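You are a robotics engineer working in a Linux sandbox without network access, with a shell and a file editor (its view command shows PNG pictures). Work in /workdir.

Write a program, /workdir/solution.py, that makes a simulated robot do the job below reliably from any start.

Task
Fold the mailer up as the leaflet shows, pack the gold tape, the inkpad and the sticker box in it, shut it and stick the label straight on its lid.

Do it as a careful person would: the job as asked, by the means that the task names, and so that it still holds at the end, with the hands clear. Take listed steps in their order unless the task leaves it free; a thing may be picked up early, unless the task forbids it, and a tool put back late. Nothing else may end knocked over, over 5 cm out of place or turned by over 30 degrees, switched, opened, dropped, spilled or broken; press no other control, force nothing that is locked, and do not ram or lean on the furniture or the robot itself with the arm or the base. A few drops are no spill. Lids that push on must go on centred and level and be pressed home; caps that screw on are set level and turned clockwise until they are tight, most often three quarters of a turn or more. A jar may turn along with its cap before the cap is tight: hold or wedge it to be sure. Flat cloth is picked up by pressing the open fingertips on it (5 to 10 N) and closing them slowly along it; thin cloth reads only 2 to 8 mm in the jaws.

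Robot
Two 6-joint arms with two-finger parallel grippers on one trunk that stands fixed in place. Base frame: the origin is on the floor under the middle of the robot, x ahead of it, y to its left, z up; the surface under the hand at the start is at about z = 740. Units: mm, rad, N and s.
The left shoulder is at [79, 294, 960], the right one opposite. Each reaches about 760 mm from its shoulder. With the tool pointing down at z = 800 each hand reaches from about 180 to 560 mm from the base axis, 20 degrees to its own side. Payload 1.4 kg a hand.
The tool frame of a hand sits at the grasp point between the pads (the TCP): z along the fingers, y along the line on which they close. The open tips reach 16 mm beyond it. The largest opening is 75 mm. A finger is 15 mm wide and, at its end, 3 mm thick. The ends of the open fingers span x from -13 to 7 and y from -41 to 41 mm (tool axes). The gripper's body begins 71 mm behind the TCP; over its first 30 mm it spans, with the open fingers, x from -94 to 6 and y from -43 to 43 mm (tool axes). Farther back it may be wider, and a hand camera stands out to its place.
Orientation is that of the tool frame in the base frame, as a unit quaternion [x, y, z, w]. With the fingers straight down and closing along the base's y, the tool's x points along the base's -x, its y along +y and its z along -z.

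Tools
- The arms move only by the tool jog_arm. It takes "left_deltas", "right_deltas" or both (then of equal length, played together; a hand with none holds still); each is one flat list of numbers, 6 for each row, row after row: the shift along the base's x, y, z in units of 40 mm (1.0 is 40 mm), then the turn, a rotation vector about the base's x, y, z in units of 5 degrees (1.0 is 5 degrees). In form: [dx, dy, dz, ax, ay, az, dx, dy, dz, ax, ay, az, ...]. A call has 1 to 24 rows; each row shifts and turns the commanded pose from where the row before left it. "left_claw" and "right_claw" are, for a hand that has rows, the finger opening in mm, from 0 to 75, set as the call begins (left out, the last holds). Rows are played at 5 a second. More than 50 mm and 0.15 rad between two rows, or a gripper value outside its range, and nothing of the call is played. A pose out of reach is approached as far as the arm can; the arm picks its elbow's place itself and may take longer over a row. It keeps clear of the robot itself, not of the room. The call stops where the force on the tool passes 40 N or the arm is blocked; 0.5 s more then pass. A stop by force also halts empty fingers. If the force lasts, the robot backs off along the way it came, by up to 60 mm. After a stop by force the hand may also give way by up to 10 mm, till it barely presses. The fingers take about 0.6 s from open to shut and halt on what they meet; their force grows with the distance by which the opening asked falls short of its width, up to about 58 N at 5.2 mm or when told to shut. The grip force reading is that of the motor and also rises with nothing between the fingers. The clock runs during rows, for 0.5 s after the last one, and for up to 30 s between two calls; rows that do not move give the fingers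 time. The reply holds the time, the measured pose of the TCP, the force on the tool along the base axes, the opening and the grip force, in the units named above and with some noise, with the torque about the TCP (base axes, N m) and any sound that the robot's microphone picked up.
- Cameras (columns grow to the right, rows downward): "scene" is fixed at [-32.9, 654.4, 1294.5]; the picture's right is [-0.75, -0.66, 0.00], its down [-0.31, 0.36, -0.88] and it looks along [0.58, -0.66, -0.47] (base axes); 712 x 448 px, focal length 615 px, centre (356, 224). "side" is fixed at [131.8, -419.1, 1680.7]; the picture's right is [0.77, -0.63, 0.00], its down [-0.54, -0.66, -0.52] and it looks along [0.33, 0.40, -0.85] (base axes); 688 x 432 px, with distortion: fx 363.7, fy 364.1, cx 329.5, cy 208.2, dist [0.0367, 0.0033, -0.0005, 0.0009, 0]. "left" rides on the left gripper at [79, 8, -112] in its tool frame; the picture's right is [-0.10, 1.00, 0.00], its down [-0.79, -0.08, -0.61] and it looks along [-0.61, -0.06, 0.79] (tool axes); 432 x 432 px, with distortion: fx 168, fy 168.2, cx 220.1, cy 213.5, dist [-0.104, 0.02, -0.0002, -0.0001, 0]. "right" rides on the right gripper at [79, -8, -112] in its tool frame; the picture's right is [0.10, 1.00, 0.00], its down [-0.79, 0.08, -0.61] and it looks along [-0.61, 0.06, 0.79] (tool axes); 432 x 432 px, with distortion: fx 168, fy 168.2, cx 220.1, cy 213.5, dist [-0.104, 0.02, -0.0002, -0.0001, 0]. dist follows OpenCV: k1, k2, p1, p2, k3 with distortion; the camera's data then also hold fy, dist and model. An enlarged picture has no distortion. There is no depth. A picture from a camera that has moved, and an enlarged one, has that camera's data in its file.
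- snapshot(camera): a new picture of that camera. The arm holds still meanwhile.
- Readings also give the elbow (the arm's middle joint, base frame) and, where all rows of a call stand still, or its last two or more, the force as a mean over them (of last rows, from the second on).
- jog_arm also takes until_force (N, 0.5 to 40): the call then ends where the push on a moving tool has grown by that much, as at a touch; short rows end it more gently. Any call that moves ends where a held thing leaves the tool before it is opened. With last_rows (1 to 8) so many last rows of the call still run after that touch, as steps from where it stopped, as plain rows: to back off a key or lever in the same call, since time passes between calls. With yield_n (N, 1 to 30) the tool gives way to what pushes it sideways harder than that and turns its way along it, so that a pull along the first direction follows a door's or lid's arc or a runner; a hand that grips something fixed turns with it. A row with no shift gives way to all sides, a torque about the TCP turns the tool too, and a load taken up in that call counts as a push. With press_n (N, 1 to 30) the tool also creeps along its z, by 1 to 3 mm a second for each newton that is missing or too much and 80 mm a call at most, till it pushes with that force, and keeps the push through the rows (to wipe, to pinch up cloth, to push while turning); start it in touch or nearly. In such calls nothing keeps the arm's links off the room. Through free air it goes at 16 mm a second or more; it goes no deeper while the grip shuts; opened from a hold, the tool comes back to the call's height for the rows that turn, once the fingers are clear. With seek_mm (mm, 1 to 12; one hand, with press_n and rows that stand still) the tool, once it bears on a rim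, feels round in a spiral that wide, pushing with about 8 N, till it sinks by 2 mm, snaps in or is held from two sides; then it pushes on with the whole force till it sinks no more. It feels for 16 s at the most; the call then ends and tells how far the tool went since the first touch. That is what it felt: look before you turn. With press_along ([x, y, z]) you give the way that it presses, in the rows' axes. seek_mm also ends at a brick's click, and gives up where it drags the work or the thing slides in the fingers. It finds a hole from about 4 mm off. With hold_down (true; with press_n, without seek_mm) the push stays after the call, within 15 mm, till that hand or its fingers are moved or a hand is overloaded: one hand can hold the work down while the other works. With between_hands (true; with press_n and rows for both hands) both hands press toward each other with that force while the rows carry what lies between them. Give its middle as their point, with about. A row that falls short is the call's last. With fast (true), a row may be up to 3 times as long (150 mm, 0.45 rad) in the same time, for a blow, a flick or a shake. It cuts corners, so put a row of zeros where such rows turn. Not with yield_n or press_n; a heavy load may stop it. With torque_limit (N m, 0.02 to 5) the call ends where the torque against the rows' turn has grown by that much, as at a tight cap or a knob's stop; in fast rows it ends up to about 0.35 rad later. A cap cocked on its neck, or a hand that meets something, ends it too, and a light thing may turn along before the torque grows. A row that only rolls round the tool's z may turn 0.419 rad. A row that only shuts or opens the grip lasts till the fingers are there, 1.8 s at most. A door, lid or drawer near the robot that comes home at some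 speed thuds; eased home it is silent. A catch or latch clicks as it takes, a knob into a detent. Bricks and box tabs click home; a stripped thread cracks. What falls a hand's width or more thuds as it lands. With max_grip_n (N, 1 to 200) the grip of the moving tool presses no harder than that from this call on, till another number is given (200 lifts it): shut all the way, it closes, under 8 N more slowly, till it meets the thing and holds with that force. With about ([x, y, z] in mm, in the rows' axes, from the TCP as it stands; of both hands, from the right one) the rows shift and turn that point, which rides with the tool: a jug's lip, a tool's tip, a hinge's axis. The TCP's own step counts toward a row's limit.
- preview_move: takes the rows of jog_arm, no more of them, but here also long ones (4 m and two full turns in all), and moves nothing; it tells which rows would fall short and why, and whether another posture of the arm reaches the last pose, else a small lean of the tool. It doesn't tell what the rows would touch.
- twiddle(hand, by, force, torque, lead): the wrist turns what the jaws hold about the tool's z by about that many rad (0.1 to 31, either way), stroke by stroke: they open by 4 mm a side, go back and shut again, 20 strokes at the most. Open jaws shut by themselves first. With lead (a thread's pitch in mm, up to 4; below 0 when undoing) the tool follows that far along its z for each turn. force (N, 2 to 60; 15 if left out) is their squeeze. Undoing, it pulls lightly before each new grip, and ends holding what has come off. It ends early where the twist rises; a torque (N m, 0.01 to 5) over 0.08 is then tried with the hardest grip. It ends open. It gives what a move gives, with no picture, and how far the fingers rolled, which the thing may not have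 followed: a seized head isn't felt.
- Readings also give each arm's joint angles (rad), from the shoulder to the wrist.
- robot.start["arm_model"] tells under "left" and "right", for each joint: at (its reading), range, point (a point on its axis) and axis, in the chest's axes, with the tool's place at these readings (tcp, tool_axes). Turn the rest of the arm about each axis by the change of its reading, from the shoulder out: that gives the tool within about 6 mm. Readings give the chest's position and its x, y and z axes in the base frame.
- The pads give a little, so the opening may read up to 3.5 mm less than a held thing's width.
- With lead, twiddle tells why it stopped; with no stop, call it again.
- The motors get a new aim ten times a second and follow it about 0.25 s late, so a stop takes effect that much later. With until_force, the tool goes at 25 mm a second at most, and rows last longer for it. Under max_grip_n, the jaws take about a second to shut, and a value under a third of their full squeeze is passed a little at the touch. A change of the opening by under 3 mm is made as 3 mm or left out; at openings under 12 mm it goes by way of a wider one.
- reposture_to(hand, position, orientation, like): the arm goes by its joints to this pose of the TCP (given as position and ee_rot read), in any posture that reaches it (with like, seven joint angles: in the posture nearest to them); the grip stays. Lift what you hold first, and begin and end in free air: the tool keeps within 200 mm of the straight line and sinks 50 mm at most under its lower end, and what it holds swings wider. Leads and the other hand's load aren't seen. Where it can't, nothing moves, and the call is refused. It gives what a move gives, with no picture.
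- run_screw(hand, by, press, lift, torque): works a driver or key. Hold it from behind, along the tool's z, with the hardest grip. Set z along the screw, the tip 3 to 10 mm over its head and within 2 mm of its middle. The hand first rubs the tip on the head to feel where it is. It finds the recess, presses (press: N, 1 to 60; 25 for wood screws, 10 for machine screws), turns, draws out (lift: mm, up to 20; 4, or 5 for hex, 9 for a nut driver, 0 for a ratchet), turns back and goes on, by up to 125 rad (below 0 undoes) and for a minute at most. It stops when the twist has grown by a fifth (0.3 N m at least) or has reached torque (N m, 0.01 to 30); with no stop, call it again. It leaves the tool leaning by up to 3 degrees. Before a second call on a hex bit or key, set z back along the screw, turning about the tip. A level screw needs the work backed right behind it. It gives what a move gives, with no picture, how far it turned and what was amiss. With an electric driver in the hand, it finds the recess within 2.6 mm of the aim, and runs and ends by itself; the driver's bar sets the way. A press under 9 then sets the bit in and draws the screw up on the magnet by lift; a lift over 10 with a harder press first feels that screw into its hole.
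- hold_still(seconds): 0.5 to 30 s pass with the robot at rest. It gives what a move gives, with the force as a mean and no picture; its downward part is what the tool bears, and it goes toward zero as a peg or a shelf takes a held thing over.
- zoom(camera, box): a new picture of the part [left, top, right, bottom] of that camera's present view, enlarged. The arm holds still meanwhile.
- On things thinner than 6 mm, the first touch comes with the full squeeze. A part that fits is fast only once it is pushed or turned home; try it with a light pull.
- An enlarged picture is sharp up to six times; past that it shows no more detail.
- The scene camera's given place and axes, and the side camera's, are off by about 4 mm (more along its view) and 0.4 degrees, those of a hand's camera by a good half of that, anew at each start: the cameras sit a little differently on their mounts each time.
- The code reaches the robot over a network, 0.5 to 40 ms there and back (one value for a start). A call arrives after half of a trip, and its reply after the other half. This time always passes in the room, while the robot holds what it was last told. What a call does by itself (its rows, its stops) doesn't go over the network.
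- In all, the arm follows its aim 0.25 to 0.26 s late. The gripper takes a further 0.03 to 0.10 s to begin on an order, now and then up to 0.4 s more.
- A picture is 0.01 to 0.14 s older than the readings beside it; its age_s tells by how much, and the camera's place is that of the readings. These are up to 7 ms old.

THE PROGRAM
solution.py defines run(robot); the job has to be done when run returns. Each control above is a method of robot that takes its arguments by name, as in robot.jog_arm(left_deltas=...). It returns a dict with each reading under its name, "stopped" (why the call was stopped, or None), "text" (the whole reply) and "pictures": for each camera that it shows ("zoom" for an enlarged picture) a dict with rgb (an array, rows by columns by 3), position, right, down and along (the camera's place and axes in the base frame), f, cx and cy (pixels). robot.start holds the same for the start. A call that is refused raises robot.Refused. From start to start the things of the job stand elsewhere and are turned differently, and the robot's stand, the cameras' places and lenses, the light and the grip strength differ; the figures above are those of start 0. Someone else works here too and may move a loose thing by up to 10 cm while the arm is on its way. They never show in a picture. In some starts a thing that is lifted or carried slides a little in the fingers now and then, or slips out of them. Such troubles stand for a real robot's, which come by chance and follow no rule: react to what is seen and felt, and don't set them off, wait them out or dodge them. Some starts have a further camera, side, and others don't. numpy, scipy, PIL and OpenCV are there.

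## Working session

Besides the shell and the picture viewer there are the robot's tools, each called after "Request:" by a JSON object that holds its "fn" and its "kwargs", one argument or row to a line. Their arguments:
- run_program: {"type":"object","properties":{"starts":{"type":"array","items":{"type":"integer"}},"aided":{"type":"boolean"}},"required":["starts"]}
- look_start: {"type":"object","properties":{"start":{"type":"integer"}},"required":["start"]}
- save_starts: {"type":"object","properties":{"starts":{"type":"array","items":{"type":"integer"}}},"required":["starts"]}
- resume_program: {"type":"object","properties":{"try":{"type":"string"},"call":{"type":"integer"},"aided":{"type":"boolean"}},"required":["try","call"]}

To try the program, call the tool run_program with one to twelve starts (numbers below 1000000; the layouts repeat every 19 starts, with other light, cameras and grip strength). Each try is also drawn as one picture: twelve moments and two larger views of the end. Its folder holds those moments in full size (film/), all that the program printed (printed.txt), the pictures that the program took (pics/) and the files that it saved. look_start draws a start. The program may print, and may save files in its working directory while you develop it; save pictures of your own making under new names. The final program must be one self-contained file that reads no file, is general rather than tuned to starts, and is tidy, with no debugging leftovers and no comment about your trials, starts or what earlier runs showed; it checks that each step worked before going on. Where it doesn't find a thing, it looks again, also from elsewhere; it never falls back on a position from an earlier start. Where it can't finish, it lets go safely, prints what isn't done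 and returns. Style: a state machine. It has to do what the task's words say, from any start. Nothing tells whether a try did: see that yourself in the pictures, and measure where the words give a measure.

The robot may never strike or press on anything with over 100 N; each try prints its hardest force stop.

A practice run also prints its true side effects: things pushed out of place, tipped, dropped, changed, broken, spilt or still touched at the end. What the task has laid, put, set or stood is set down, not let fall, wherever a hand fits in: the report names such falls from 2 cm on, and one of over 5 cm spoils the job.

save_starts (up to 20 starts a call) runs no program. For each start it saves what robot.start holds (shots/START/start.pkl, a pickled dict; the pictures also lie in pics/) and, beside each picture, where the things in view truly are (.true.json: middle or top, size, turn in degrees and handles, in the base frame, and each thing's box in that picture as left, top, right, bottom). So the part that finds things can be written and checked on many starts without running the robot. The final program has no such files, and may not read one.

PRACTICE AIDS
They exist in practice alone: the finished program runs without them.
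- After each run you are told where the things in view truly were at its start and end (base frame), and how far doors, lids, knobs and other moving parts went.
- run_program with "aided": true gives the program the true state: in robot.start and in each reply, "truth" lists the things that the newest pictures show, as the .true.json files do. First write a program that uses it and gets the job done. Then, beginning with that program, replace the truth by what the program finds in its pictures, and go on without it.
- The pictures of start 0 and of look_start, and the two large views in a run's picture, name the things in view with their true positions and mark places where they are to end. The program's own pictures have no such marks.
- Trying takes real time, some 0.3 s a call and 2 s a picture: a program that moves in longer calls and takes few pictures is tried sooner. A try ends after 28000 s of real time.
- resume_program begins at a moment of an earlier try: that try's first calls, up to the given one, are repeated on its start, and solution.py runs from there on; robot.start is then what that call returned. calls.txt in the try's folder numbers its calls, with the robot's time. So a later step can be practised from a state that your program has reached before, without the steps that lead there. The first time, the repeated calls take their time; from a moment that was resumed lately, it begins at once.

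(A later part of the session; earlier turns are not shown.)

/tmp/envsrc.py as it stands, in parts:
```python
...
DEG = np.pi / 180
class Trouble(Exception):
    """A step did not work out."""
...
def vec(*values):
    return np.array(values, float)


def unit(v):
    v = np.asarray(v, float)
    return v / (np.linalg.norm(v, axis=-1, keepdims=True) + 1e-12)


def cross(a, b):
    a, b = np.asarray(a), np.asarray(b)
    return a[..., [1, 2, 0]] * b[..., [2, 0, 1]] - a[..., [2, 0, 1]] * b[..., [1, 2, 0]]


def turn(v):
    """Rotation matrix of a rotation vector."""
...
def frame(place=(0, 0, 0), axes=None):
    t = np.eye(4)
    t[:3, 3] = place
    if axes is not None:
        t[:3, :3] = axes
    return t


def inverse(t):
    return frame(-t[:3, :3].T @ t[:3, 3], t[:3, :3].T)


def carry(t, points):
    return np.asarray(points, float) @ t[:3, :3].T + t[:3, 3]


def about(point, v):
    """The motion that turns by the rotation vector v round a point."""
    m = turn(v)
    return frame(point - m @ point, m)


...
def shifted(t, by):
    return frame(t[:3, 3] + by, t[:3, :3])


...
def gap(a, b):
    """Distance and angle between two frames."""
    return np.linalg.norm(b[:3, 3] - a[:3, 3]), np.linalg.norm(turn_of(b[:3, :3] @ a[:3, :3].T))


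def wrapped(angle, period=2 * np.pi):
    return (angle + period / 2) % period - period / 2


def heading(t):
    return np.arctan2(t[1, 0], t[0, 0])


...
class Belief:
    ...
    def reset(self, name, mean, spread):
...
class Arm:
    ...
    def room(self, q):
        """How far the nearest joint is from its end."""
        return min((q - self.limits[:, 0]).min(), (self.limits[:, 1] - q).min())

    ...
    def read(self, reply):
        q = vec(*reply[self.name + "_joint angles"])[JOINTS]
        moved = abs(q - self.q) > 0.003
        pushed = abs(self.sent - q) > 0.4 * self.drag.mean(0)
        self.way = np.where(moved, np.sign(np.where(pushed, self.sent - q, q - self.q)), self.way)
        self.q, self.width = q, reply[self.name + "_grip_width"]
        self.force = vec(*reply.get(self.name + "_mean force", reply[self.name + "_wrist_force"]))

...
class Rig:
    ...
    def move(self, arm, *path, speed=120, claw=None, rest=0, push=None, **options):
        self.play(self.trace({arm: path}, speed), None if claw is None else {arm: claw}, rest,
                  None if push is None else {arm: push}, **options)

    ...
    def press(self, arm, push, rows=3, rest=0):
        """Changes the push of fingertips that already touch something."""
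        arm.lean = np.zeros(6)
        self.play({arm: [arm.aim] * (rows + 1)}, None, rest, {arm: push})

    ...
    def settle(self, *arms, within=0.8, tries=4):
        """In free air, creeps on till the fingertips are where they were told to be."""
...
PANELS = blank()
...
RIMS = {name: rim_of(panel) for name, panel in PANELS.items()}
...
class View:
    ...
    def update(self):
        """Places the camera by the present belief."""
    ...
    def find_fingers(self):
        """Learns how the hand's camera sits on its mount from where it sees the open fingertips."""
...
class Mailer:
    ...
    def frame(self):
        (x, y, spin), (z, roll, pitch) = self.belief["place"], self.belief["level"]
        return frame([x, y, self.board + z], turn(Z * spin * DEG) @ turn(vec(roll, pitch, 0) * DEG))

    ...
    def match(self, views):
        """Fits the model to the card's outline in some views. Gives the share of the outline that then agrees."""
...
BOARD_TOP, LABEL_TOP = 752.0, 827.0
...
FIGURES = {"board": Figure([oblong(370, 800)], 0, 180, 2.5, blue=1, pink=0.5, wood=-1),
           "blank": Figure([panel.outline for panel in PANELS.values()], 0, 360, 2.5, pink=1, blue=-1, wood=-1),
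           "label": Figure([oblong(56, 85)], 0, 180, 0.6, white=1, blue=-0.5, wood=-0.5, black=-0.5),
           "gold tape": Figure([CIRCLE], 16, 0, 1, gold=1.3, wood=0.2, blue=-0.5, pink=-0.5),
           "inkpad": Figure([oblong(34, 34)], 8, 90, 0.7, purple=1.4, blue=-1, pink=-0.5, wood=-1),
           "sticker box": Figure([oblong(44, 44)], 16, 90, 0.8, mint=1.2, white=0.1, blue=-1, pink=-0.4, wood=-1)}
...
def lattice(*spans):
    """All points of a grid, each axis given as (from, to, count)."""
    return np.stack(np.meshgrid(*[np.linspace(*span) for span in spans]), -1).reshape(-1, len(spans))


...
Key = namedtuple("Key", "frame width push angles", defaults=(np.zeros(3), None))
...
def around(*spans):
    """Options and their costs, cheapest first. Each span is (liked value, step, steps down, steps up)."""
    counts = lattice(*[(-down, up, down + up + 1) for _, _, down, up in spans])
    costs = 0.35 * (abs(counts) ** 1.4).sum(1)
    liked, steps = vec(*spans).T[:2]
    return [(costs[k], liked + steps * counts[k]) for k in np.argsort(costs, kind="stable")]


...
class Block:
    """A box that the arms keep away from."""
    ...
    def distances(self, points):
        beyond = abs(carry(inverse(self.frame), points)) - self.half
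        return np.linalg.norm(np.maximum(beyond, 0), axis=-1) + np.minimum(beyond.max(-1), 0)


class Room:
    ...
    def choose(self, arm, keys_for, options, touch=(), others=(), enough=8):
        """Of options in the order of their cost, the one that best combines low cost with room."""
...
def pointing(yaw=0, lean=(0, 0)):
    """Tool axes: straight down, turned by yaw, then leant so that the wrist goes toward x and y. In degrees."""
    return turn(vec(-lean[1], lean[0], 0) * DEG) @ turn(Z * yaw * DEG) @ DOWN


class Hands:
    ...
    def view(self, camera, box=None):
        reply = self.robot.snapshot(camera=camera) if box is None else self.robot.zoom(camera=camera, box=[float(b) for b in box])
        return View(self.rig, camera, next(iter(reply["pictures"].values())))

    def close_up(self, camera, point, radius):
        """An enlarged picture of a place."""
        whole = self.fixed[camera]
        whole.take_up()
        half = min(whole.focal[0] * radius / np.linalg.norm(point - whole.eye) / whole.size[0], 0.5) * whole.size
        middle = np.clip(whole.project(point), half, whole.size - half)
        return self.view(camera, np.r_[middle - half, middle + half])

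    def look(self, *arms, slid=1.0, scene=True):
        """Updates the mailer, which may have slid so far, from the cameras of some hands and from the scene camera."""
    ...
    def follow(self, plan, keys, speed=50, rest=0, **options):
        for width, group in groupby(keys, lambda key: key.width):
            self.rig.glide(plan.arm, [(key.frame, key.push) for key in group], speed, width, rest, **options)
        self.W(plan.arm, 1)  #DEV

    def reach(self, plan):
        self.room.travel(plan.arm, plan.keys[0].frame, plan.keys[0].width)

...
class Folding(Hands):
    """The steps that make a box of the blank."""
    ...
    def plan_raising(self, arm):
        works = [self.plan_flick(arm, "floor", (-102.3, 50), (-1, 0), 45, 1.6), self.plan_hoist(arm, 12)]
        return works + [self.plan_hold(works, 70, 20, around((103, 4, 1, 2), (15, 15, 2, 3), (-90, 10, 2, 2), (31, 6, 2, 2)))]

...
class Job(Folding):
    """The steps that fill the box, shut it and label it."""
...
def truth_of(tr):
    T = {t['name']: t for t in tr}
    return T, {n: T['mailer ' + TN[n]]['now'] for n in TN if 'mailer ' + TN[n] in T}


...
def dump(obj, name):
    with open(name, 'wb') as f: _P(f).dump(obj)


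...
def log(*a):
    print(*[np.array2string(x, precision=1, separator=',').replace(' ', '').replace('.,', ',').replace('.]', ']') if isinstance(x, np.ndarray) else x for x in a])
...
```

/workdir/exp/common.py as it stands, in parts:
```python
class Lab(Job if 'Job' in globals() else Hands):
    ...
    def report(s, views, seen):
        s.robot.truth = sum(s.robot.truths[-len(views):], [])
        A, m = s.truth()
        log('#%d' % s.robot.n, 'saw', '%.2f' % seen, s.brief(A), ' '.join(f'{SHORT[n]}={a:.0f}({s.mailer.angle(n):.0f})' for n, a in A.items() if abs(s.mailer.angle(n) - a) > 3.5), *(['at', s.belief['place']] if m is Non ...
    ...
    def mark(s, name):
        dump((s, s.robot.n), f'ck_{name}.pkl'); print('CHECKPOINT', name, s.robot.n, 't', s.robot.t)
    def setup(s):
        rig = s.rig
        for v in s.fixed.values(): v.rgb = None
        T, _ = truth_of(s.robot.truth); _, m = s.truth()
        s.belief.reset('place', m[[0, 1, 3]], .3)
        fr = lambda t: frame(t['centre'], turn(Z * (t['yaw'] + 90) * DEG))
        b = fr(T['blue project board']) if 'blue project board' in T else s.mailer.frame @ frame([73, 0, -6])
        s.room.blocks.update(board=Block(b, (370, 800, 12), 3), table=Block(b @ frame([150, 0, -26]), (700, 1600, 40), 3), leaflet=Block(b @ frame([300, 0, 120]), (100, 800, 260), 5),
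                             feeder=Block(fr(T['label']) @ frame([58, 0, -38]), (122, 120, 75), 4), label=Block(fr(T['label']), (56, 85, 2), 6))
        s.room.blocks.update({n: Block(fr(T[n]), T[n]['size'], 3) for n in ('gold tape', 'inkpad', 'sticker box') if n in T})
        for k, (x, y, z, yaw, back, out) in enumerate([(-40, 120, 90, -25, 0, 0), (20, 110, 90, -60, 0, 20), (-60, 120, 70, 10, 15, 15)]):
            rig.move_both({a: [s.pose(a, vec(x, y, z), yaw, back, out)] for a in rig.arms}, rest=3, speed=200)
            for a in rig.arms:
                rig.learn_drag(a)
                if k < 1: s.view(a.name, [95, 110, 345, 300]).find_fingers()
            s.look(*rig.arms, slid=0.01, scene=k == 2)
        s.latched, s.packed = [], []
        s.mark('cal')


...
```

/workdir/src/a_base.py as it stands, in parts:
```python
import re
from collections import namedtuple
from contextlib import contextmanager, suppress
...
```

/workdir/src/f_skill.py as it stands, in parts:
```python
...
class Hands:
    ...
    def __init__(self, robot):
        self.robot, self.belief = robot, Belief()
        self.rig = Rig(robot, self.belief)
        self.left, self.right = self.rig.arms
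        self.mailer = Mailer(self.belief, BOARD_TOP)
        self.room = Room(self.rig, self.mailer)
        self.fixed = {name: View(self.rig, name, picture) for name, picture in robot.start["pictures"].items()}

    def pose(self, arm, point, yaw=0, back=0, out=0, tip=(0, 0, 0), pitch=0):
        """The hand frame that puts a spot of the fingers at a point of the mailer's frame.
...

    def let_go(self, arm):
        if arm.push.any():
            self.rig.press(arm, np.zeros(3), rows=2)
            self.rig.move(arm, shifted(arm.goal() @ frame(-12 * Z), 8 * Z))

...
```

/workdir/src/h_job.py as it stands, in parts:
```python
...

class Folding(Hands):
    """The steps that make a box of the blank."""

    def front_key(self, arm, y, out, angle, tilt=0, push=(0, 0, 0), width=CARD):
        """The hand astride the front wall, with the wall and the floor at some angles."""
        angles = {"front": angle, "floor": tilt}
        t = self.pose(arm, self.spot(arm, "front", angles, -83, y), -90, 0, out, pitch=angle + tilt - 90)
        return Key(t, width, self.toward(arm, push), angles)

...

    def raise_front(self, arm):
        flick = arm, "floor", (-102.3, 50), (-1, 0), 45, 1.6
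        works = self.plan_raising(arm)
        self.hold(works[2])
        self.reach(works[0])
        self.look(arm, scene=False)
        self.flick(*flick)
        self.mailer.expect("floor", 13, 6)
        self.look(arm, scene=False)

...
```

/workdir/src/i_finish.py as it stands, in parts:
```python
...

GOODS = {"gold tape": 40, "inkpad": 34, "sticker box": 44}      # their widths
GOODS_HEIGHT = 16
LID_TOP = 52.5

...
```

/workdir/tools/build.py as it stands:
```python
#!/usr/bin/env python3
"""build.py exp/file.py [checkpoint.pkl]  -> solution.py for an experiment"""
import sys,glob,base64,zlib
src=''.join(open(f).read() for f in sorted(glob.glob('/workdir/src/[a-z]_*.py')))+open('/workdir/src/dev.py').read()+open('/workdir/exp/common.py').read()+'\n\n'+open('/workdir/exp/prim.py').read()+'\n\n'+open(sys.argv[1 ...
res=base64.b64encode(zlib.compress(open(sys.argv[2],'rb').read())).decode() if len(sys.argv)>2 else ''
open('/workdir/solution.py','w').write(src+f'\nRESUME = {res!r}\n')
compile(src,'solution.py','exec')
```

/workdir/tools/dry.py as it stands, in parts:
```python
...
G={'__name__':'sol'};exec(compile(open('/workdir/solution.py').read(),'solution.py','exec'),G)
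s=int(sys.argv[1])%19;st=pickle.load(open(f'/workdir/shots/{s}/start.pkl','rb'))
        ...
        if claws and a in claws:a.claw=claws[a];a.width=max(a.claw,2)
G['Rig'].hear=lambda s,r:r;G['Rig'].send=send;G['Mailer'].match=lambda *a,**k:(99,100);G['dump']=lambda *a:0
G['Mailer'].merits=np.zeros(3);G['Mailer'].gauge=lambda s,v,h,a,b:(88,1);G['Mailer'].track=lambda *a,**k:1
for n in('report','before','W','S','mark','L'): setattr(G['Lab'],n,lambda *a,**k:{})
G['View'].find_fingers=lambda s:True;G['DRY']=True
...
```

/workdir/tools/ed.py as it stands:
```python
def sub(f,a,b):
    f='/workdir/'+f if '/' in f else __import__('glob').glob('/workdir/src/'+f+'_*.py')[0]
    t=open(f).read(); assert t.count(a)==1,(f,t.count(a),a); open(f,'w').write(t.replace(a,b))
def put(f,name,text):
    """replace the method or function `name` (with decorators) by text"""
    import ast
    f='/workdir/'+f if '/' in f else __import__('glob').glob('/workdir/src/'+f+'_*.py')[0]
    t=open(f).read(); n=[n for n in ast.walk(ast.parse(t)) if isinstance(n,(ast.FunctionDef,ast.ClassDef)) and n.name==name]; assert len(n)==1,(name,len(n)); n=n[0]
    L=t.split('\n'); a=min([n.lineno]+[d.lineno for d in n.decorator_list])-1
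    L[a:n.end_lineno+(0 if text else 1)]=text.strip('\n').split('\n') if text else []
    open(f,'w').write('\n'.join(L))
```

View /tmp/m.png

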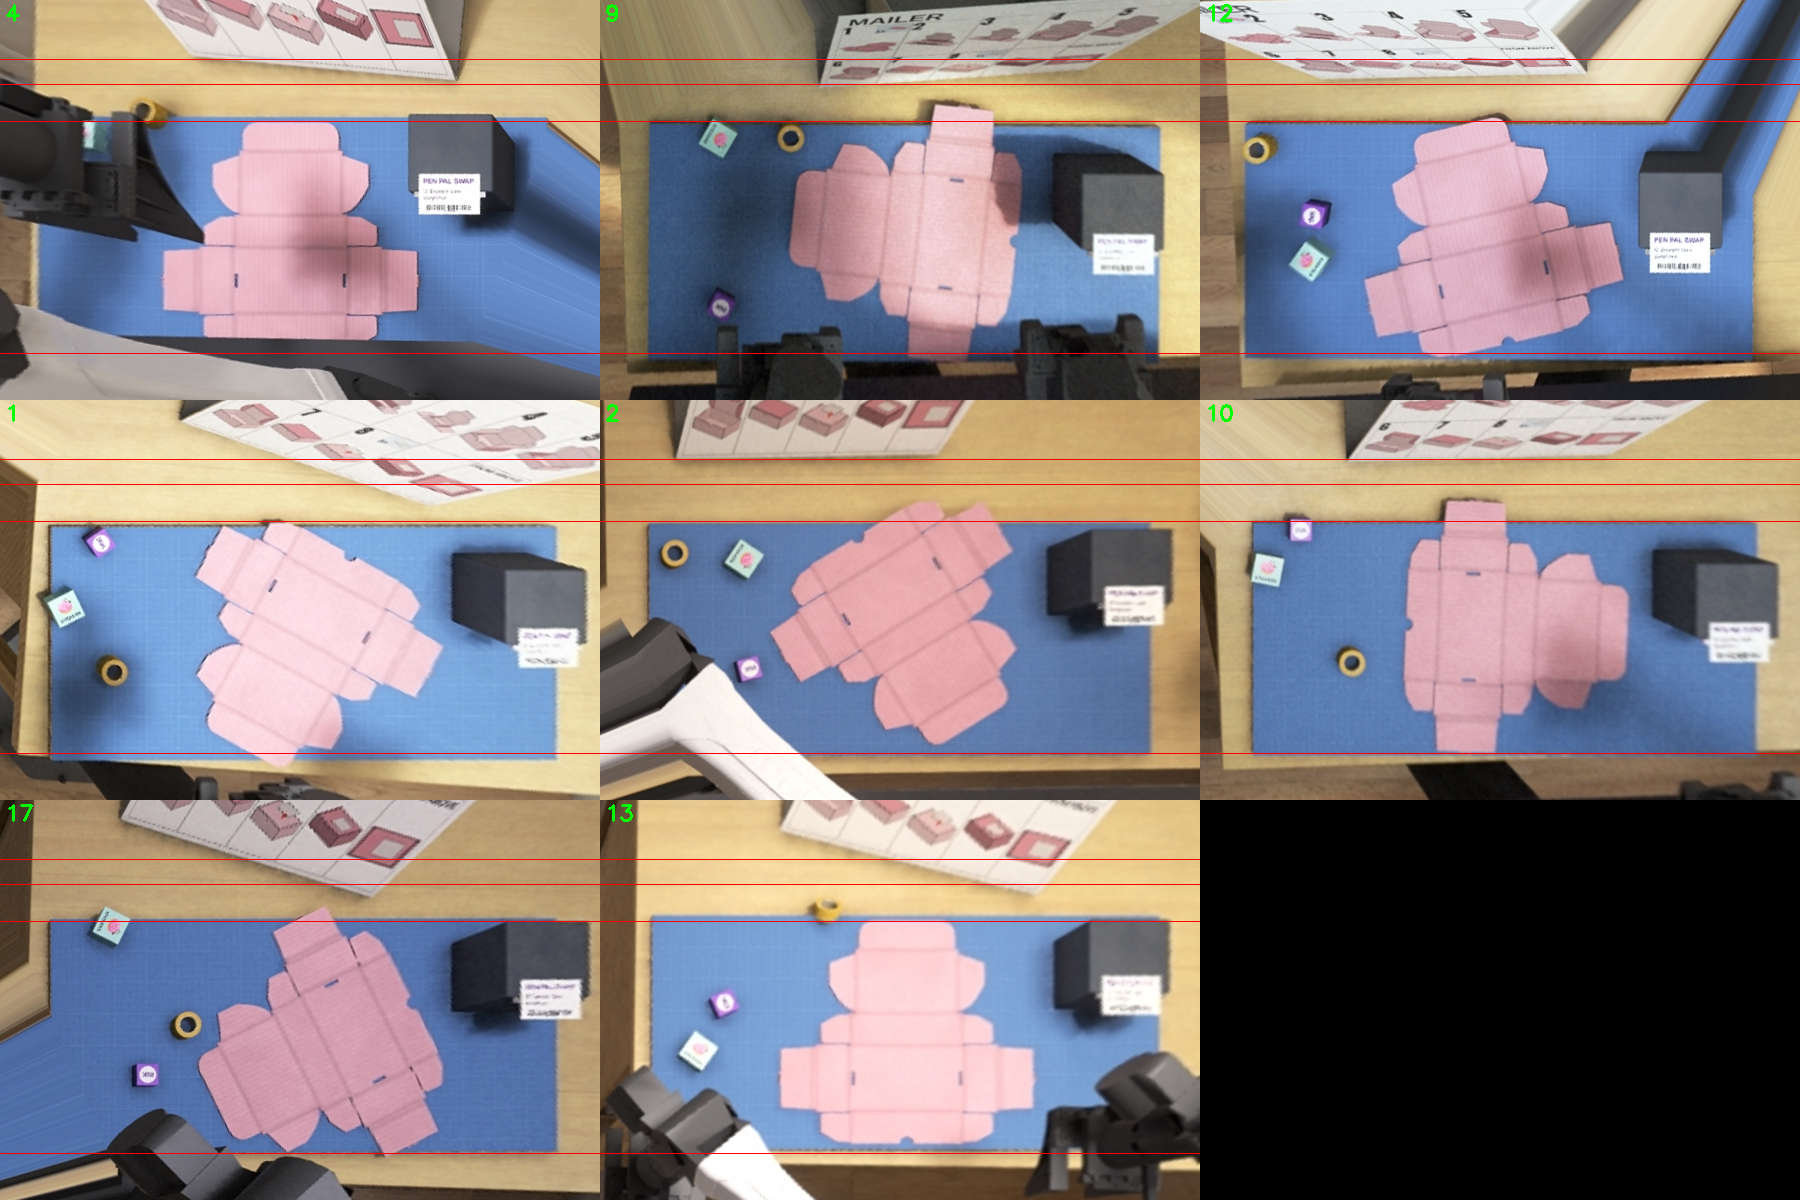

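```bash
cd /workdir; cat > src/g_bench.py <<'E'


# ---------------------------------------------------------------- finding things and placing the blank

GOODS = {"gold tape": 40, "inkpad": 34, "sticker box": 44}      # their widths
GOODS_HEIGHT = 16
SURE = 0.25                     # how well a thing's silhouette has to fit
MIDDLE, GYRATION = vec(45, 0, 0), 118           # of the flat blank
PUSH_SPOTS = [(-102.3, 28, 180), (-102.3, 76, 180), (-72, 134.7, 90), (-47, 176, 177), (-30, 197.5, 90), (30, 197.5, 90),
              (47, 176, 3), (72, 134.7, 90), (165, 121.1, 90), (187, 104, 19), (218, 74.5, 90), (247, 42, 0), (247, 8, 0)]
Shove = namedtuple("Shove", "spot inward motions")


def shoves():
    """How the blank slides, step by step, when a fingertip pushes at a spot of its edge."""
    for x, y, facing in PUSH_SPOTS:
        for side in (1, -1):
            spot, inward = vec(x, side * y, 0), turn(side * facing * DEG * Z) @ -X
            for skew in (-18, 0, 18):
                way = turn(skew * DEG * Z) @ inward
                spin = cross(spot - MIDDLE, way) / GYRATION ** 2
                scale = 14 / np.linalg.norm(way + cross(spin, spot - MIDDLE))
                step = shifted(about(MIDDLE, scale * spin), scale * way)
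                yield Shove(spot, inward, np.array([np.linalg.matrix_power(step, k) for k in range(11)]))


SHOVES = list(shoves())


class Bench(Hands):
    """Finds the things on the table and pushes the blank to where both hands can work on it."""

    def hover(self, arm, point, yaw=0, back=0, out=0):
        """Brings an open hand to about some place in free air."""
        def keys_for(*place):
            return [Key(frame(place, pointing(arm.side * yaw, (-back, arm.side * out))), 75)]

        options = around((np.clip(point[0], 300, 540), 35, 3, 1), (point[1], 35, 1, 1), (point[2], 25, 0, 2))
        self.reach(self.room.choose(arm, keys_for, options, others=self.room.other(arm), enough=12))

    def find_board(self, views):
        board, fit = FIGURES["board"].find(views, (440, 0, BOARD_TOP), 250, 0, 20)
        if fit < SURE:
            raise Trouble("the board is not in sight")
        self.room.blocks.update(board=Block(board @ frame(-6 * Z), (370, 800, 12), 3),
                                table=Block(board @ frame([150, 0, -32]), (700, 1600, 40), 3),
                                leaflet=Block(board @ frame([245, 0, -12], turn(20 * DEG * Y)) @ frame([50, 0, 150]), (100, 800, 340), 0))
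        return board

    def find(self, name, views, near, reach):
        """Looks for the label or one of the goods round a point, and notes where it is."""
        level = BOARD_TOP + GOODS_HEIGHT - FIGURES[name].height / 2 if name in GOODS else LABEL_TOP
        place, fit = FIGURES[name].find(views, (*near[:2], level), reach)
        self.found(name, views, near, reach, place, fit)  #DEV
        if fit > SURE and name in GOODS:
            place[2, 3] = BOARD_TOP + GOODS_HEIGHT / 2
            self.room.blocks[name] = Block(place, (GOODS[name], GOODS[name], GOODS_HEIGHT), 2)
        elif fit > SURE:
            self.room.blocks.update(label=Block(place, (56, 85, 2), 6), feeder=Block(place @ frame([58, 0, -38]), (122, 120, 75), 4))
        return fit > SURE

    def seek(self, arm, names):
        """Looks over the board from one place after another till some things are found."""
        board, names = self.room.blocks["board"].frame, list(names)
        for x, y, yaw in ((-20, 260, 0), (20, 150, 35), (-30, 390, -45), (-120, 220, 0), (-40, 30, 0)):
            self.hover(arm, carry(board, [x, arm.side * y, 205]), yaw, 18)
            near = carry(board, [20, arm.side * 200, 0])
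            views = [self.close_up(arm.name, carry(board, [50, arm.side * min(y + 80, 270), 30]), 300)]
            names = [name for name in names if not self.find(name, views, near, 260)]
            if not names:
                return
        raise Trouble("the %s is not in sight" % names[0])

    def survey(self):
        """Finds everything, and calibrates the arms and their cameras on the blank's outline."""
        if self.attempts["survey"] > 1:
            for arm in self.rig.arms:
                self.hover(arm, vec(330 + 50 * self.attempts["survey"], arm.side * 240, 980), -30)
        views = [self.view(camera) for camera in ("scene", "left", "right")]
        blank, fit = FIGURES["blank"].find(views, self.find_board(views)[:3, 3], 250)
        if fit < SURE:
            raise Trouble("the blank is not in sight")
        self.belief.reset("place", (*blank[:2, 3], heading(blank) / DEG), (12, 12, 3))
        middle = np.clip(carry(blank, MIDDLE), (400, -80, 0), (500, 100, 999))
        for k, (x, y, *stance) in enumerate([(-85, 120, -25, 0, 0), (-25, 110, -60, 0, 20), (-105, 120, 10, 15, 15)]):
            for arm in sorted(self.rig.arms, key=lambda arm: arm.side * (arm.goal()[1, 3] - middle[1])):
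                self.hover(arm, middle + [x, arm.side * y, 95], *stance)
                if k == 0:
                    self.view(arm.name, [95, 110, 345, 300]).find_fingers()
            views = [self.close_up("scene", middle, 290), self.view("left"), self.view("right")]
            self.before(views)  #DEV
            fit = self.mailer.match(views)
            self.report(views, fit)  #DEV
        if fit < 0.4:
            raise Trouble("the blank is not where it was seen")
        self.seek(self.left, GOODS)
        self.seek(self.right, ["label"])
        self.find_board([self.view(camera) for camera in ("scene", "left", "right")])

    def plan_shove(self, shove):
        """One closed hand, pressed lightly on the board, pushes the blank along by its edge."""
        base = self.mailer.frame
        track = [carry(base @ motion, shove.spot - 2.2 * shove.inward) for motion in shove.motions]
        first, inward = track[0] - 10 * base[:3, :3] @ shove.inward, (base @ shove.motions[len(track) // 2])[:3, :3] @ shove.inward
        arm = min(self.rig.arms, key=lambda arm: max(abs(np.linalg.norm((point - arm.points[0])[:2]) - 390) for point in track))

        def keys_for(yaw, lean):
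            axes = pointing(yaw, lean * unit((arm.points[0] - first)[:2]))
            corner = frame(np.clip(60 * axes[2, 0], -6, 6) * X)
            steps = [(first + 14 * Z, 0 * Z), (first - Z, 0 * Z), (first - Z, -3 * Z)]
            steps += [(b - Z, 2 * unit(b - a) - 3 * Z) for a, b in zip([first] + track, track)]
            return [Key(frame(point, axes) @ corner, 0, push) for point, push in steps]

        across, ahead = (np.arctan2(*way[1::-1]) / DEG for way in (inward, first - arm.points[0]))
        options = [(abs(off) / 30 + abs(wrapped(across + half + off - ahead, 360)) / 90 + lean / 12, (across + half + off, lean))
                   for half in (0, 180) for off in (0, -20, 20) for lean in (0, 8, 15, 22, 28)]
        return self.room.choose(arm, keys_for, sorted(options), ("board", *PANELS), enough=6)

    def first_shove(self, goal, barred):
        """The first of a few pushes that bring the blank to a goal without running it into things."""
        board, rim = self.room.blocks["board"], np.vstack([points[cut][::7] for points, _, cut in RIMS.values()])
        grid = lattice((0, 1000, 201), (-700, 700, 281), (BOARD_TOP, BOARD_TOP, 1)).reshape(281, 201, 3)
        firm, loose = (np.min([self.room.blocks[name].distances(grid) for name in names], 0) for names in (("feeder", "leaflet"), GOODS))
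        inside = (board.half - abs(carry(inverse(board.frame), grid)))[..., :2].min(-1)
        stretch = np.min([abs(np.linalg.norm((grid - arm.points[0])[..., :2], axis=-1) - 410) for arm in self.rig.arms], 0)
        rim_cost = 3 * np.maximum(12 - firm, 0) + 0.7 * np.maximum(8 - loose, 0)
        tip_cost = 1e4 * ((inside < 6) | (firm < 55) | (loose < 18) | (stretch > 185) | (grid[..., 0] < 215)) + np.maximum(stretch - 110, 0) / 8

        def at(chart, frames, points):
            cells = np.clip(((frames[..., :2, :3] @ points[..., None])[..., 0] + frames[..., :2, 3] + [0, 700]) / 5 + 0.5, 0, [200, 280])
            return chart[cells[..., 1].astype(int), cells[..., 0].astype(int)]

        motions = np.array([shove.motions for shove in SHOVES])
        tips = np.array([[shove.spot - (2 if k else 12) * shove.inward for k in range(11)] for shove in SHOVES])
        frames, costs, firsts, best = self.mailer.frame[None], np.zeros(1), None, (np.inf, None)
        for _ in range(7):
            after = frames[:, None, None] @ motions
            steps = 10 + at(rim_cost, after[..., None, :, :], rim).max(-1) + at(tip_cost, after, tips) + 1e4 * (at(inside, after, MIDDLE) < 90)
            if firsts is None:
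                steps[:, barred] = 1e4
            total = costs[:, None, None] + 70 + np.cumsum(steps, -1)
            total[..., 0] = np.inf
            rest = inverse(goal) @ after
            miss = np.linalg.norm(rest[..., :3, :3] @ MIDDLE + rest[..., :3, 3] - MIDDLE, axis=-1) + 170 * abs(
                np.arctan2(rest[..., 1, 0], rest[..., 0, 0]))
            keep = np.unravel_index(np.argsort(total + 2.6 * miss, None)[:70], miss.shape)
            frames, costs, firsts = after[keep], total[keep], np.transpose(keep[1:]) if firsts is None else firsts[keep[0]]
            best = min(best, *zip(costs + 8 * miss[keep], map(tuple, firsts)))
        log('shove plan %.0f' % best[0], SHOVES[best[1][0]].spot, best[1][1])  #DEV
        return best[1]

    def shove(self, goal):
        """Pushes the blank one stroke toward a goal."""
        barred = []
        while len(barred) < 12:
            number, steps = self.first_shove(goal, barred)
            shove = SHOVES[number]._replace(motions=SHOVES[number].motions[:steps + 1])
            with suppress(Trouble):
                plan = self.plan_shove(shove)
                break
            barred.append(number)
        else:
            raise Trouble("the blank cannot be pushed into place")
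        arm, other = plan.arm, self.rig.other(plan.arm)
        self.hover(other, carry(self.mailer.frame, MIDDLE) + [-110, other.side * 370, 190], -55)
        plan = self.approach(lambda: self.plan_shove(shove), other)
        self.rig.settle(plan.arm, within=2.5, tries=2)
        self.follow(plan, plan.keys[1:3], 25, 1)
        self.follow(plan, plan.keys[3:], 45, 1)
        after = self.mailer.frame @ shove.motions[-1]
        self.belief.reset("place", (*after[:2, 3], heading(after) / DEG), 2)
        self.rig.press(plan.arm, -Z, 2)
        self.rig.move(plan.arm, shifted(plan.arm.goal(), 4 * Z - 3 * plan.keys[-1].push * [1, 1, 0]), shifted(plan.arm.goal(), 60 * Z), push=0 * Z)
        log('expect', self.belief['place'])  #DEV
        self.look(arm, other, slid=4 + 2 * steps)
E
cat > src/j_main.py <<'E'


def run(robot):
    Job(robot).work()
E
python3 - <<'E'
exec(open('/workdir/tools/ed.py').read())
sub('a','from collections import namedtuple','from collections import Counter, namedtuple')
sub('i','''GOODS = {"gold tape": 40, "inkpad": 34, "sticker box": 44}      # their widths
GOODS_HEIGHT = 16
''','')
sub('h','class Folding(Hands)','class Folding(Bench)')
sub('f','''for name, picture in robot.start["pictures"].items()}
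''','''for name, picture in robot.start["pictures"].items()}
        self.attempts, self.latched, self.packed = Counter(), [], []
''')
sub('f','''    def let_go(self, arm):''','''    def approach(self, plan_for, *watchers):
        """Goes to where a plan begins and looks, and plans anew till the mailer has stayed in its place."""
        plan = plan_for()
        for _ in range(3):
            before = self.mailer.frame
            self.reach(plan)
            self.look(plan.arm, *watchers, slid=3)
            plan = plan_for()
            if gap(before, self.mailer.frame)[0] < 15:
                break
        self.reach(plan)
        return plan

    def let_go(self, arm):''')
sub('h','''    def raise_front(self, arm):''','''    def well_placed(self):
        """Whether the blank faces the robot, with room on the board for a fingertip in front of it."""
        board, (x, y, yaw) = self.room.blocks["board"], self.belief["place"]
        edge = carry(inverse(board.frame) @ self.mailer.frame, [-102.3, 50, 0])[0] + board.half[0]
        log('placed', self.belief["place"], 'edge %.0f' % edge)  #DEV
        with suppress(Trouble):
            return abs(wrapped(yaw, 360)) < 16 and edge > 6 and 315 < x < 485 - abs(y) / 3 and min(
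                work.merit for work in self.plan_raising(self.left)) > -4.5

    def arrange(self):
        """Pushes the blank round till it faces the robot, within good reach."""
        board = self.room.blocks["board"].frame
        x, y, _ = carry(inverse(board), [400, 0, 0])
        goal = board @ frame([np.clip(x, -66, -7), np.clip(y, -45, 25), 6])
        for _ in range(14):
            if self.well_placed():
                return
            self.shove(goal)
        raise Trouble("the blank does not come into place")

    def raise_front(self, arm):''')
put('exp/common.py','setup','''
    def setup(s):
        for v in s.fixed.values(): v.rgb = None
    def found(s, name, views, near, reach, place, fit):
        T = truth_of(sum(s.robot.truths[-len(views):], []))[0]; t = T.get(name)
        keep = [v.rgb for v in views]
        for v in views: v.rgb = v.rgb.astype('u1')
        dump((name, views, near, reach, t), f'f{s.robot.n}{name[0]}.pkl')
        for v, k in zip(views, keep): v.rgb = k
        log('#%d' % s.robot.n, name, '%.2f' % fit, vec(*(place[:2, 3] - t['centre'][:2]), wrapped(heading(place) / DEG - t['yaw'], 90) * (name[0] != 'g')) if t else place[:2, 3].round())
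''')
sub('tools/build.py',"[a-z]_*.py","[a-z]_*.py")
sub('tools/dry.py',"for n in('report','before','W','S','mark','L')","""fr=lambda t:G['frame'](t['centre'],G['turn'](G['Z']*(t['yaw']+90)*G['DEG']))
if 'blue project board' not in T: b=fr(T['label'])@G['frame']([-30,290,-81]);T['blue project board']=dict(centre=b[:3,3],yaw=T['label']['yaw'])
def find(s,views,c,*a):
    n=[k for k,v in G['FIGURES'].items() if v is s][0];f=fr(T[{'board':'blue project board','blank':'mailer'}.get(n,n)]);f[2,3]=c[2];return f,1
G['Figure'].find=find
for n in('report','before','W','S','mark','L','found')""")
sub('tools/dry.py',"match=lambda *a,**k:(99,100)","match=lambda *a,**k:1")
E
cat > exp/e2.py <<'E'
def experiment(s, rig, L, R):
    s.survey()
    T=truth_of(sum(s.robot.truths,[]))[0]
    if 'blue project board' in T: t=T['blue project board']; b=s.room.blocks['board'].frame; log('board err', b[:2,3]-t['centre'][:2], '%.1f'%(heading(b)/DEG-t['yaw']-90))
    s.mark('survey')
    s.arrange()
    s.mark('arrange')
E
tools/build.py exp/e2.py; (for i in 1 2 4 9 10 0 7 8; do echo == $i; tools/dry.py $i; done > /tmp/d1 2>&1 & for i in 17 12 13 5 11 14 18 15; do echo == $i; tools/dry.py $i; done > /tmp/d2 2>&1; wait; cat /tmp/d1 /tmp/d2 | grep -v '^plan hover\|^expect\|^plan plan_\(fl\|ho\)')
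```

```text
== 1
placed [554,4,155] edge 301
shove plan 1079 [-102.3,76,0] 10
plan plan_shove r [339.8,28] room 7 table 4
plan plan_shove r [339.8,28] room 7 table 4
plan plan_shove r [339.8,28] room 7 table 4
placed [480.6,7.9,124.5] edge 172
shove plan 873 [187,-104,0] 10
plan plan_shove l [-88.9,8] room 8 table 13
plan plan_shove l [-88.9,8] room 8 table 13
plan plan_shove l [-88.9,8] room 8 table 13
placed [483.6,-63.6,95.7] edge 114
shove plan 690 [-102.3,76,0] 10
plan plan_shove r [80.5,0] room 8 table 2
plan plan_shove r [80.5,0] room 8 table 2
plan plan_shove r [80.5,0] room 8 table 2
placed [449.4,1.5,65.3] edge 38
shove plan 510 [165,121.1,0] 10
plan plan_shove l [-40.4,8] room 8 table 13
plan plan_shove l [-40.4,8] room 8 table 13
plan plan_shove l [-40.4,8] room 8 table 13
placed [477.3,-0.5,33.9] edge 45
shove plan 330 [47,-176,0] 8
plan plan_shove r [18.4,28] room 6 joints 0
plan plan_shove r [18.4,28] room 6 joints 0
plan plan_shove r [18.4,28] room 6 joints 0
placed [433.5,16.4,8.9] edge 10
dry done 112 s; cpu 16
== 2
placed [472,7,-149] edge 369
shove plan 1072 [-47,-176,0] 10
plan plan_shove l [48.9,0] room 8 table 2
plan plan_shove l [48.9,0] room 8 table 2
plan plan_shove l [48.9,0] room 8 table 2
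placed [423.2,5,-119.2] edge 299
shove plan 892 [47,176,0] 8
plan plan_shove r [276.3,15] room 3 feeder 2
plan plan_shove r [276.3,15] room 3 feeder 2
plan plan_shove r [276.3,15] room 3 feeder 2
placed [402.8,47.3,-94.2] edge 241
shove plan 681 [218,-74.5,0] 7
plan plan_shove r [7.6,0] room 8 table 2
plan plan_shove r [7.6,0] room 8 table 2
plan plan_shove r [7.6,0] room 8 table 2
placed [419.4,59.3,-73.5] edge 219
shove plan 523 [-47,-176,0] 9
plan plan_shove l [-75.6,0] room 8 table 2
plan plan_shove l [-75.6,0] room 8 table 2
plan plan_shove l [-75.6,0] room 8 table 2
placed [409.1,16.4,-46.6] edge 157
shove plan 353 [47,176,0] 8
plan plan_shove l [328.9,22] room 8 table 4
plan plan_shove l [328.9,22] room 8 table 4
plan plan_shove l [328.9,22] room 8 table 4
placed [369.1,18.8,-21.5] edge 74
shove plan 186 [-47,-176,0] 7
plan plan_shove r [-26.7,0] room -4 trunk 2
plan plan_shove r [-26.7,0] room -4 trunk 2
plan plan_shove r [-26.7,0] room -4 trunk 2
placed [394.7,-1.9,-0.8] edge 76
dry done 131 s; cpu 22
== 4
placed [262,-26,1] edge 10
shove plan 573 [-30,-197.5,0] 4
plan plan_shove l [269.8,22] room 8 table 3
plan plan_shove l [269.8,22] room 8 table 3
plan plan_shove l [269.8,22] room 8 table 3
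placed [278.9,28.1,-1.3] edge 30
shove plan 417 [-47,-176,0] 3
AttributeError: 'tuple' object has no attribute 'tolist' [('experiment', 2478), ('arrange', 1734), ('shove', 1658), ('plan_shove', 1616), ('choose', 1149)]
dry done 38 s; cpu 5
== 9
placed [350,-62,82] edge 141
shove plan 815 [-102.3,76,0] 7
plan plan_shove l [269.8,8] room 8 table 4
plan plan_shove l [269.8,8] room 8 table 4
plan plan_shove l [269.8,8] room 8 table 4
placed [333.6,-12.9,60.7] edge 92
shove plan 547 [-72,-134.7,0] 10
plan plan_shove r [135.3,0] room 8 table 2
plan plan_shove r [135.3,0] room 8 table 2
plan plan_shove r [135.3,0] room 8 table 2
placed [272.9,24.4,29.9] edge 8
shove plan 343 [72,134.7,0] 7
plan plan_shove r [109.2,15] room 8 table 2
plan plan_shove r [109.2,15] room 8 table 2
plan plan_shove r [109.2,15] room 8 table 2
placed [311,-13.6,11.1] edge 50
shove plan 187 [-47,176,0] 4
AttributeError: 'tuple' object has no attribute 'tolist' [('experiment', 2478), ('arrange', 1734), ('shove', 1658), ('plan_shove', 1616), ('choose', 1149)]
dry done 75 s; cpu 12
== 10
placed [409,106,-94] edge 260
shove plan 732 [218,-74.5,0] 10
plan plan_shove r [11.2,0] room 8 table 13
plan plan_shove r [11.2,0] room 8 table 13
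plan plan_shove r [11.2,0] room 8 table 13
placed [427.4,108.5,-63.6] edge 220
shove plan 552 [-72,134.7,0] 10
plan plan_shove l [41.7,0] room 8 table 4
plan plan_shove l [41.7,0] room 8 table 4
plan plan_shove l [41.7,0] room 8 table 4
placed [364.9,74.3,-32.9] edge 101
shove plan 337 [-30,197.5,0] 6
plan plan_shove l [65.5,0] room 7 gold tape 8
plan plan_shove l [65.5,0] room 7 gold tape 8
plan plan_shove l [65.5,0] room 7 gold tape 8
placed [338.3,40.6,-16.2] edge 51
shove plan 197 [-102.3,-28,0] 5
AttributeError: 'tuple' object has no attribute 'tolist' [('experiment', 2478), ('arrange', 1734), ('shove', 1658), ('plan_shove', 1616), ('choose', 1149)]
dry done 71 s; cpu 10
== 0
placed [474,-51,6] edge 36
shove plan 350 [-30,-197.5,0] 7
plan plan_shove r [86.2,0] room 8 table 2
plan plan_shove r [86.2,0] room 8 table 2
plan plan_shove r [86.2,0] room 8 table 2
placed [475.9,17.8,-11.2] edge 56
no plan [(-inf, ('reach', 8), [45.0, 25.0, 62.0])] (-inf, ('reach', 8), [69.0, 37.0, 77.0])
shove plan 188 [47,176,0] 4
plan plan_shove l [358.1,15] room 8 table 4
plan plan_shove l [358.1,15] room 8 table 4
plan plan_shove l [358.1,15] room 8 table 4
placed [457.2,3.5,1.3] edge 23
dry done 53 s; cpu 16
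== 7
placed [370,-105,-13] edge 32
dry done 22 s; cpu 6
== 8
placed [315,128,0] edge 10
shove plan 392 [30,197.5,0] 3
plan plan_shove l [85.9,0] room 8 table 2
plan plan_shove l [85.9,0] room 8 table 2
plan plan_shove l [85.9,0] room 8 table 2
placed [324,102.3,-6.1] edge 25
dry done 36 s; cpu 8
== 17
placed [526,42,118] edge 189
shove plan 1939 [187,-104,0] 6
plan plan_shove l [-89.6,8] room 8 table 9
plan plan_shove l [-89.6,8] room 8 table 9
plan plan_shove l [-89.6,8] room 8 table 9
sol.Trouble: the left hand cannot reach [595. 203. 811.] [('experiment', 2478), ('arrange', 1734), ('shove', 1672), ('move', 415), ('trace', 389)]
dry done 37 s; cpu 3
== 12
placed [298,86,10] edge 17
shove plan 383 [30,197.5,0] 7
plan plan_shove l [-88.1,0] room 8 table 2
plan plan_shove l [-88.1,0] room 8 table 2
plan plan_shove l [-88.1,0] room 8 table 2
placed [325,28.7,-4.2] edge 56
dry done 36 s; cpu 7
== 13
placed [470,29,1] edge 10
shove plan 146 [-30,197.5,0] 2
plan plan_shove l [-88.4,0] room 8 table 2
plan plan_shove l [-88.4,0] room 8 table 2
plan plan_shove l [-88.4,0] room 8 table 2
placed [479.1,2.2,2.2] edge 17
shove plan 180 [-47,176,0] 1
plan plan_shove l [-3.8,0] room 8 table 2
plan plan_shove l [-3.8,0] room 8 table 2
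plan plan_shove l [-3.8,0] room 8 table 2
placed [482.6,5.6,-0.8] edge 24
shove plan 133 [47,176,0] 1
plan plan_shove l [5.3,8] room 8 table 4
plan plan_shove l [5.3,8] room 8 table 4
plan plan_shove l [5.3,8] room 8 table 4
placed [478.3,1.6,2.3] edge 16
shove plan 169 [-47,176,0] 1
plan plan_shove l [-3.7,0] room 8 table 2
plan plan_shove l [-3.7,0] room 8 table 2
plan plan_shove l [-3.7,0] room 8 table 2
placed [481.9,5,-0.7] edge 23
shove plan 130 [47,176,0] 1
plan plan_shove l [5.4,8] room 8 table 4
plan plan_shove l [5.4,8] room 8 table 4
plan plan_shove l [5.4,8] room 8 table 4
placed [477.5,1,2.4] edge 16
shove plan 159 [-47,176,0] 1
plan plan_shove l [-3.5,0] room 8 table 2
plan plan_shove l [-3.5,0] room 8 table 2
plan plan_shove l [-3.5,0] room 8 table 2
placed [481.1,4.4,-0.5] edge 22
shove plan 134 [47,176,0] 1
plan plan_shove l [5.6,8] room 8 table 4
plan plan_shove l [5.6,8] room 8 table 4
plan plan_shove l [5.6,8] room 8 table 4
placed [476.8,0.3,2.6] edge 15
shove plan 148 [-47,176,0] 1
plan plan_shove l [-3.4,0] room 8 table 2
plan plan_shove l [-3.4,0] room 8 table 2
plan plan_shove l [-3.4,0] room 8 table 2
placed [480.3,3.8,-0.4] edge 21
shove plan 143 [47,176,0] 1
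plan plan_shove l [5.7,8] room 8 table 4
plan plan_shove l [5.7,8] room 8 table 4
plan plan_shove l [5.7,8] room 8 table 4
placed [476,-0.3,2.7] edge 14
shove plan 137 [-47,176,0] 1
plan plan_shove l [-3.3,0] room 8 table 2
plan plan_shove l [-3.3,0] room 8 table 2
plan plan_shove l [-3.3,0] room 8 table 2
placed [479.5,3.2,-0.3] edge 20
shove plan 154 [47,176,0] 1
plan plan_shove l [5.9,8] room 8 table 4
plan plan_shove l [5.9,8] room 8 table 4
plan plan_shove l [5.9,8] room 8 table 4
placed [475.2,-0.9,2.9] edge 13
shove plan 127 [-47,176,0] 1
plan plan_shove l [-3.1,0] room 8 table 2
plan plan_shove l [-3.1,0] room 8 table 2
plan plan_shove l [-3.1,0] room 8 table 2
placed [478.7,2.6,-0.1] edge 19
shove plan 163 [47,176,0] 1
plan plan_shove l [6,8] room 8 table 4
plan plan_shove l [6,8] room 8 table 4
plan plan_shove l [6,8] room 8 table 4
placed [474.4,-0.1,3] edge 12
shove plan 121 [-47,176,0] 1
plan plan_shove l [-2.9,0] room 8 table 2
plan plan_shove l [-2.9,0] room 8 table 2
plan plan_shove l [-2.9,0] room 8 table 2
sol.Trouble: the blank does not come into place [('experiment', 2478), ('arrange', 1735)]
dry done 181 s; cpu 84
== 5
placed [455,77,1] edge 10
shove plan 225 [-30,197.5,0] 3
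plan plan_shove l [-87.8,0] room 8 table 2
plan plan_shove l [-87.8,0] room 8 table 2
plan plan_shove l [-87.8,0] room 8 table 2
placed [468.8,36.8,2.7] edge 21
no plan [(-inf, ('reach', 0), [103.0, 15.0, -90.0, 31.0])] (np.float64(-10.0), ('feeder', 0), [103.0, 15.0, -80.0, 43.0])
shove plan 160 [165,121.1,0] 1
plan plan_shove l [90.1,15] room 7 table 2
plan plan_shove l [90.1,15] room 7 table 2
plan plan_shove l [90.1,15] room 7 table 2
placed [466.6,30.7,0.1] edge 21
no plan [(-inf, ('reach', 0), [103.0, 15.0, -90.0, 31.0])] (np.float64(-7.0), ('work', 7), [99.0, 15.0, -80.0, 37.0])
shove plan 146 [47,176,0] 1
plan plan_shove l [6.2,0] room 8 joints 0
plan plan_shove l [6.2,0] room 8 joints 0
plan plan_shove l [6.2,0] room 8 joints 0
placed [462.3,29.4,3.2] edge 14
no plan [(-inf, ('reach', 0), [103.0, 15.0, -90.0, 31.0])] (np.float64(-7.0), ('work', 7), [99.0, 15.0, -80.0, 37.0])
shove plan 134 [-47,176,0] 1
plan plan_shove l [-2.8,0] room 8 table 2
plan plan_shove l [-2.8,0] room 8 table 2
plan plan_shove l [-2.8,0] room 8 table 2
placed [465.8,32.9,0.2] edge 20
no plan [(-inf, ('reach', 0), [103.0, 15.0, -90.0, 31.0])] (np.float64(-7.0), ('work', 7), [99.0, 15.0, -80.0, 37.0])
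shove plan 157 [47,176,0] 1
plan plan_shove l [6.3,0] room 8 table 3
plan plan_shove l [6.3,0] room 8 table 3
plan plan_shove l [6.3,0] room 8 table 3
placed [461.6,28.8,3.3] edge 14
no plan [(-inf, ('reach', 0), [103.0, 15.0, -90.0, 31.0])] (np.float64(-7.0), ('work', 7), [99.0, 15.0, -80.0, 37.0])
shove plan 124 [-47,176,0] 1
plan plan_shove l [-2.6,0] room 8 table 2
plan plan_shove l [-2.6,0] room 8 table 2
plan plan_shove l [-2.6,0] room 8 table 2
placed [465,32.3,0.4] edge 20
no plan [(-inf, ('reach', 0), [103.0, 15.0, -90.0, 31.0])] (np.float64(-7.0), ('work', 7), [99.0, 15.0, -80.0, 37.0])
shove plan 166 [47,176,0] 1
plan plan_shove l [6.5,0] room 8 table 4
plan plan_shove l [6.5,0] room 8 table 4
plan plan_shove l [6.5,0] room 8 table 4
placed [460.8,29.6,3.5] edge 13
no plan [(-inf, ('reach', 0), [103.0, 15.0, -90.0, 31.0])] (np.float64(-6.0), ('feeder', 11), [103.0, 15.0, -80.0, 37.0])
shove plan 118 [-47,176,0] 1
plan plan_shove l [-2.4,0] room 8 table 2
plan plan_shove l [-2.4,0] room 8 table 2
plan plan_shove l [-2.4,0] room 8 table 2
placed [464.9,32,0.6] edge 19
no plan [(-inf, ('reach', 0), [103.0, 15.0, -90.0, 31.0])] (np.float64(-7.0), ('work', 7), [99.0, 15.0, -80.0, 37.0])
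shove plan 172 [47,176,0] 1
plan plan_shove l [6.7,0] room 8 table 4
plan plan_shove l [6.7,0] room 8 table 4
plan plan_shove l [6.7,0] room 8 table 4
placed [460.6,29.2,3.7] edge 12
no plan [(-inf, ('reach', 0), [103.0, 15.0, -90.0, 31.0])] (np.float64(-6.0), ('feeder', 11), [103.0, 15.0, -80.0, 37.0])
shove plan 111 [-47,176,0] 1
plan plan_shove l [-2.3,0] room 8 table 2
plan plan_shove l [-2.3,0] room 8 table 2
plan plan_shove l [-2.3,0] room 8 table 2
placed [464.1,32.8,0.7] edge 18
no plan [(-inf, ('reach', 0), [103.0, 15.0, -90.0, 31.0])] (np.float64(-7.0), ('work', 7), [99.0, 15.0, -80.0, 37.0])
shove plan 178 [-30,197.5,0] 1
plan plan_shove l [-86.5,0] room 8 table 2
plan plan_shove l [-86.5,0] room 8 table 2
plan plan_shove l [-86.5,0] room 8 table 2
placed [462.6,25.7,3.5] edge 14
no plan [(-inf, ('reach', 0), [103.0, 15.0, -90.0, 31.0])] (np.float64(-10.0), ('feeder', 11), [103.0, 15.0, -80.0, 37.0])
shove plan 115 [-30,-197.5,0] 1
plan plan_shove r [90.7,0] room 8 table 2
plan plan_shove r [90.7,0] room 8 table 2
plan plan_shove r [90.7,0] room 8 table 2
placed [460.7,32.6,0.7] edge 15
shove plan 167 [-47,-176,0] 1
plan plan_shove r [6.7,0] room 6 label 4
plan plan_shove r [6.7,0] room 6 label 4
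plan plan_shove r [6.7,0] room 6 label 4
placed [464.4,29.4,3.7] edge 16
no plan [(-inf, ('reach', 0), [103.0, 15.0, -90.0, 31.0])] (np.float64(-7.0), ('work', 7), [99.0, 15.0, -80.0, 37.0])
shove plan 131 [-30,-197.5,0] 1
plan plan_shove r [90.9,0] room 8 table 2
plan plan_shove r [90.9,0] room 8 table 2
plan plan_shove r [90.9,0] room 8 table 2
sol.Trouble: the blank does not come into place [('experiment', 2478), ('arrange', 1735)]
dry done 195 s; cpu 105
== 11
placed [323,-12,3] edge 10
dry done 22 s; cpu 9
== 14
placed [430,93,1] edge 9
dry done 20 s; cpu 4
== 18
placed [431,55,-14] edge 35
dry done 20 s; cpu 10
== 15
placed [318,72,0] edge 10
dry done 21 s; cpu 6
```

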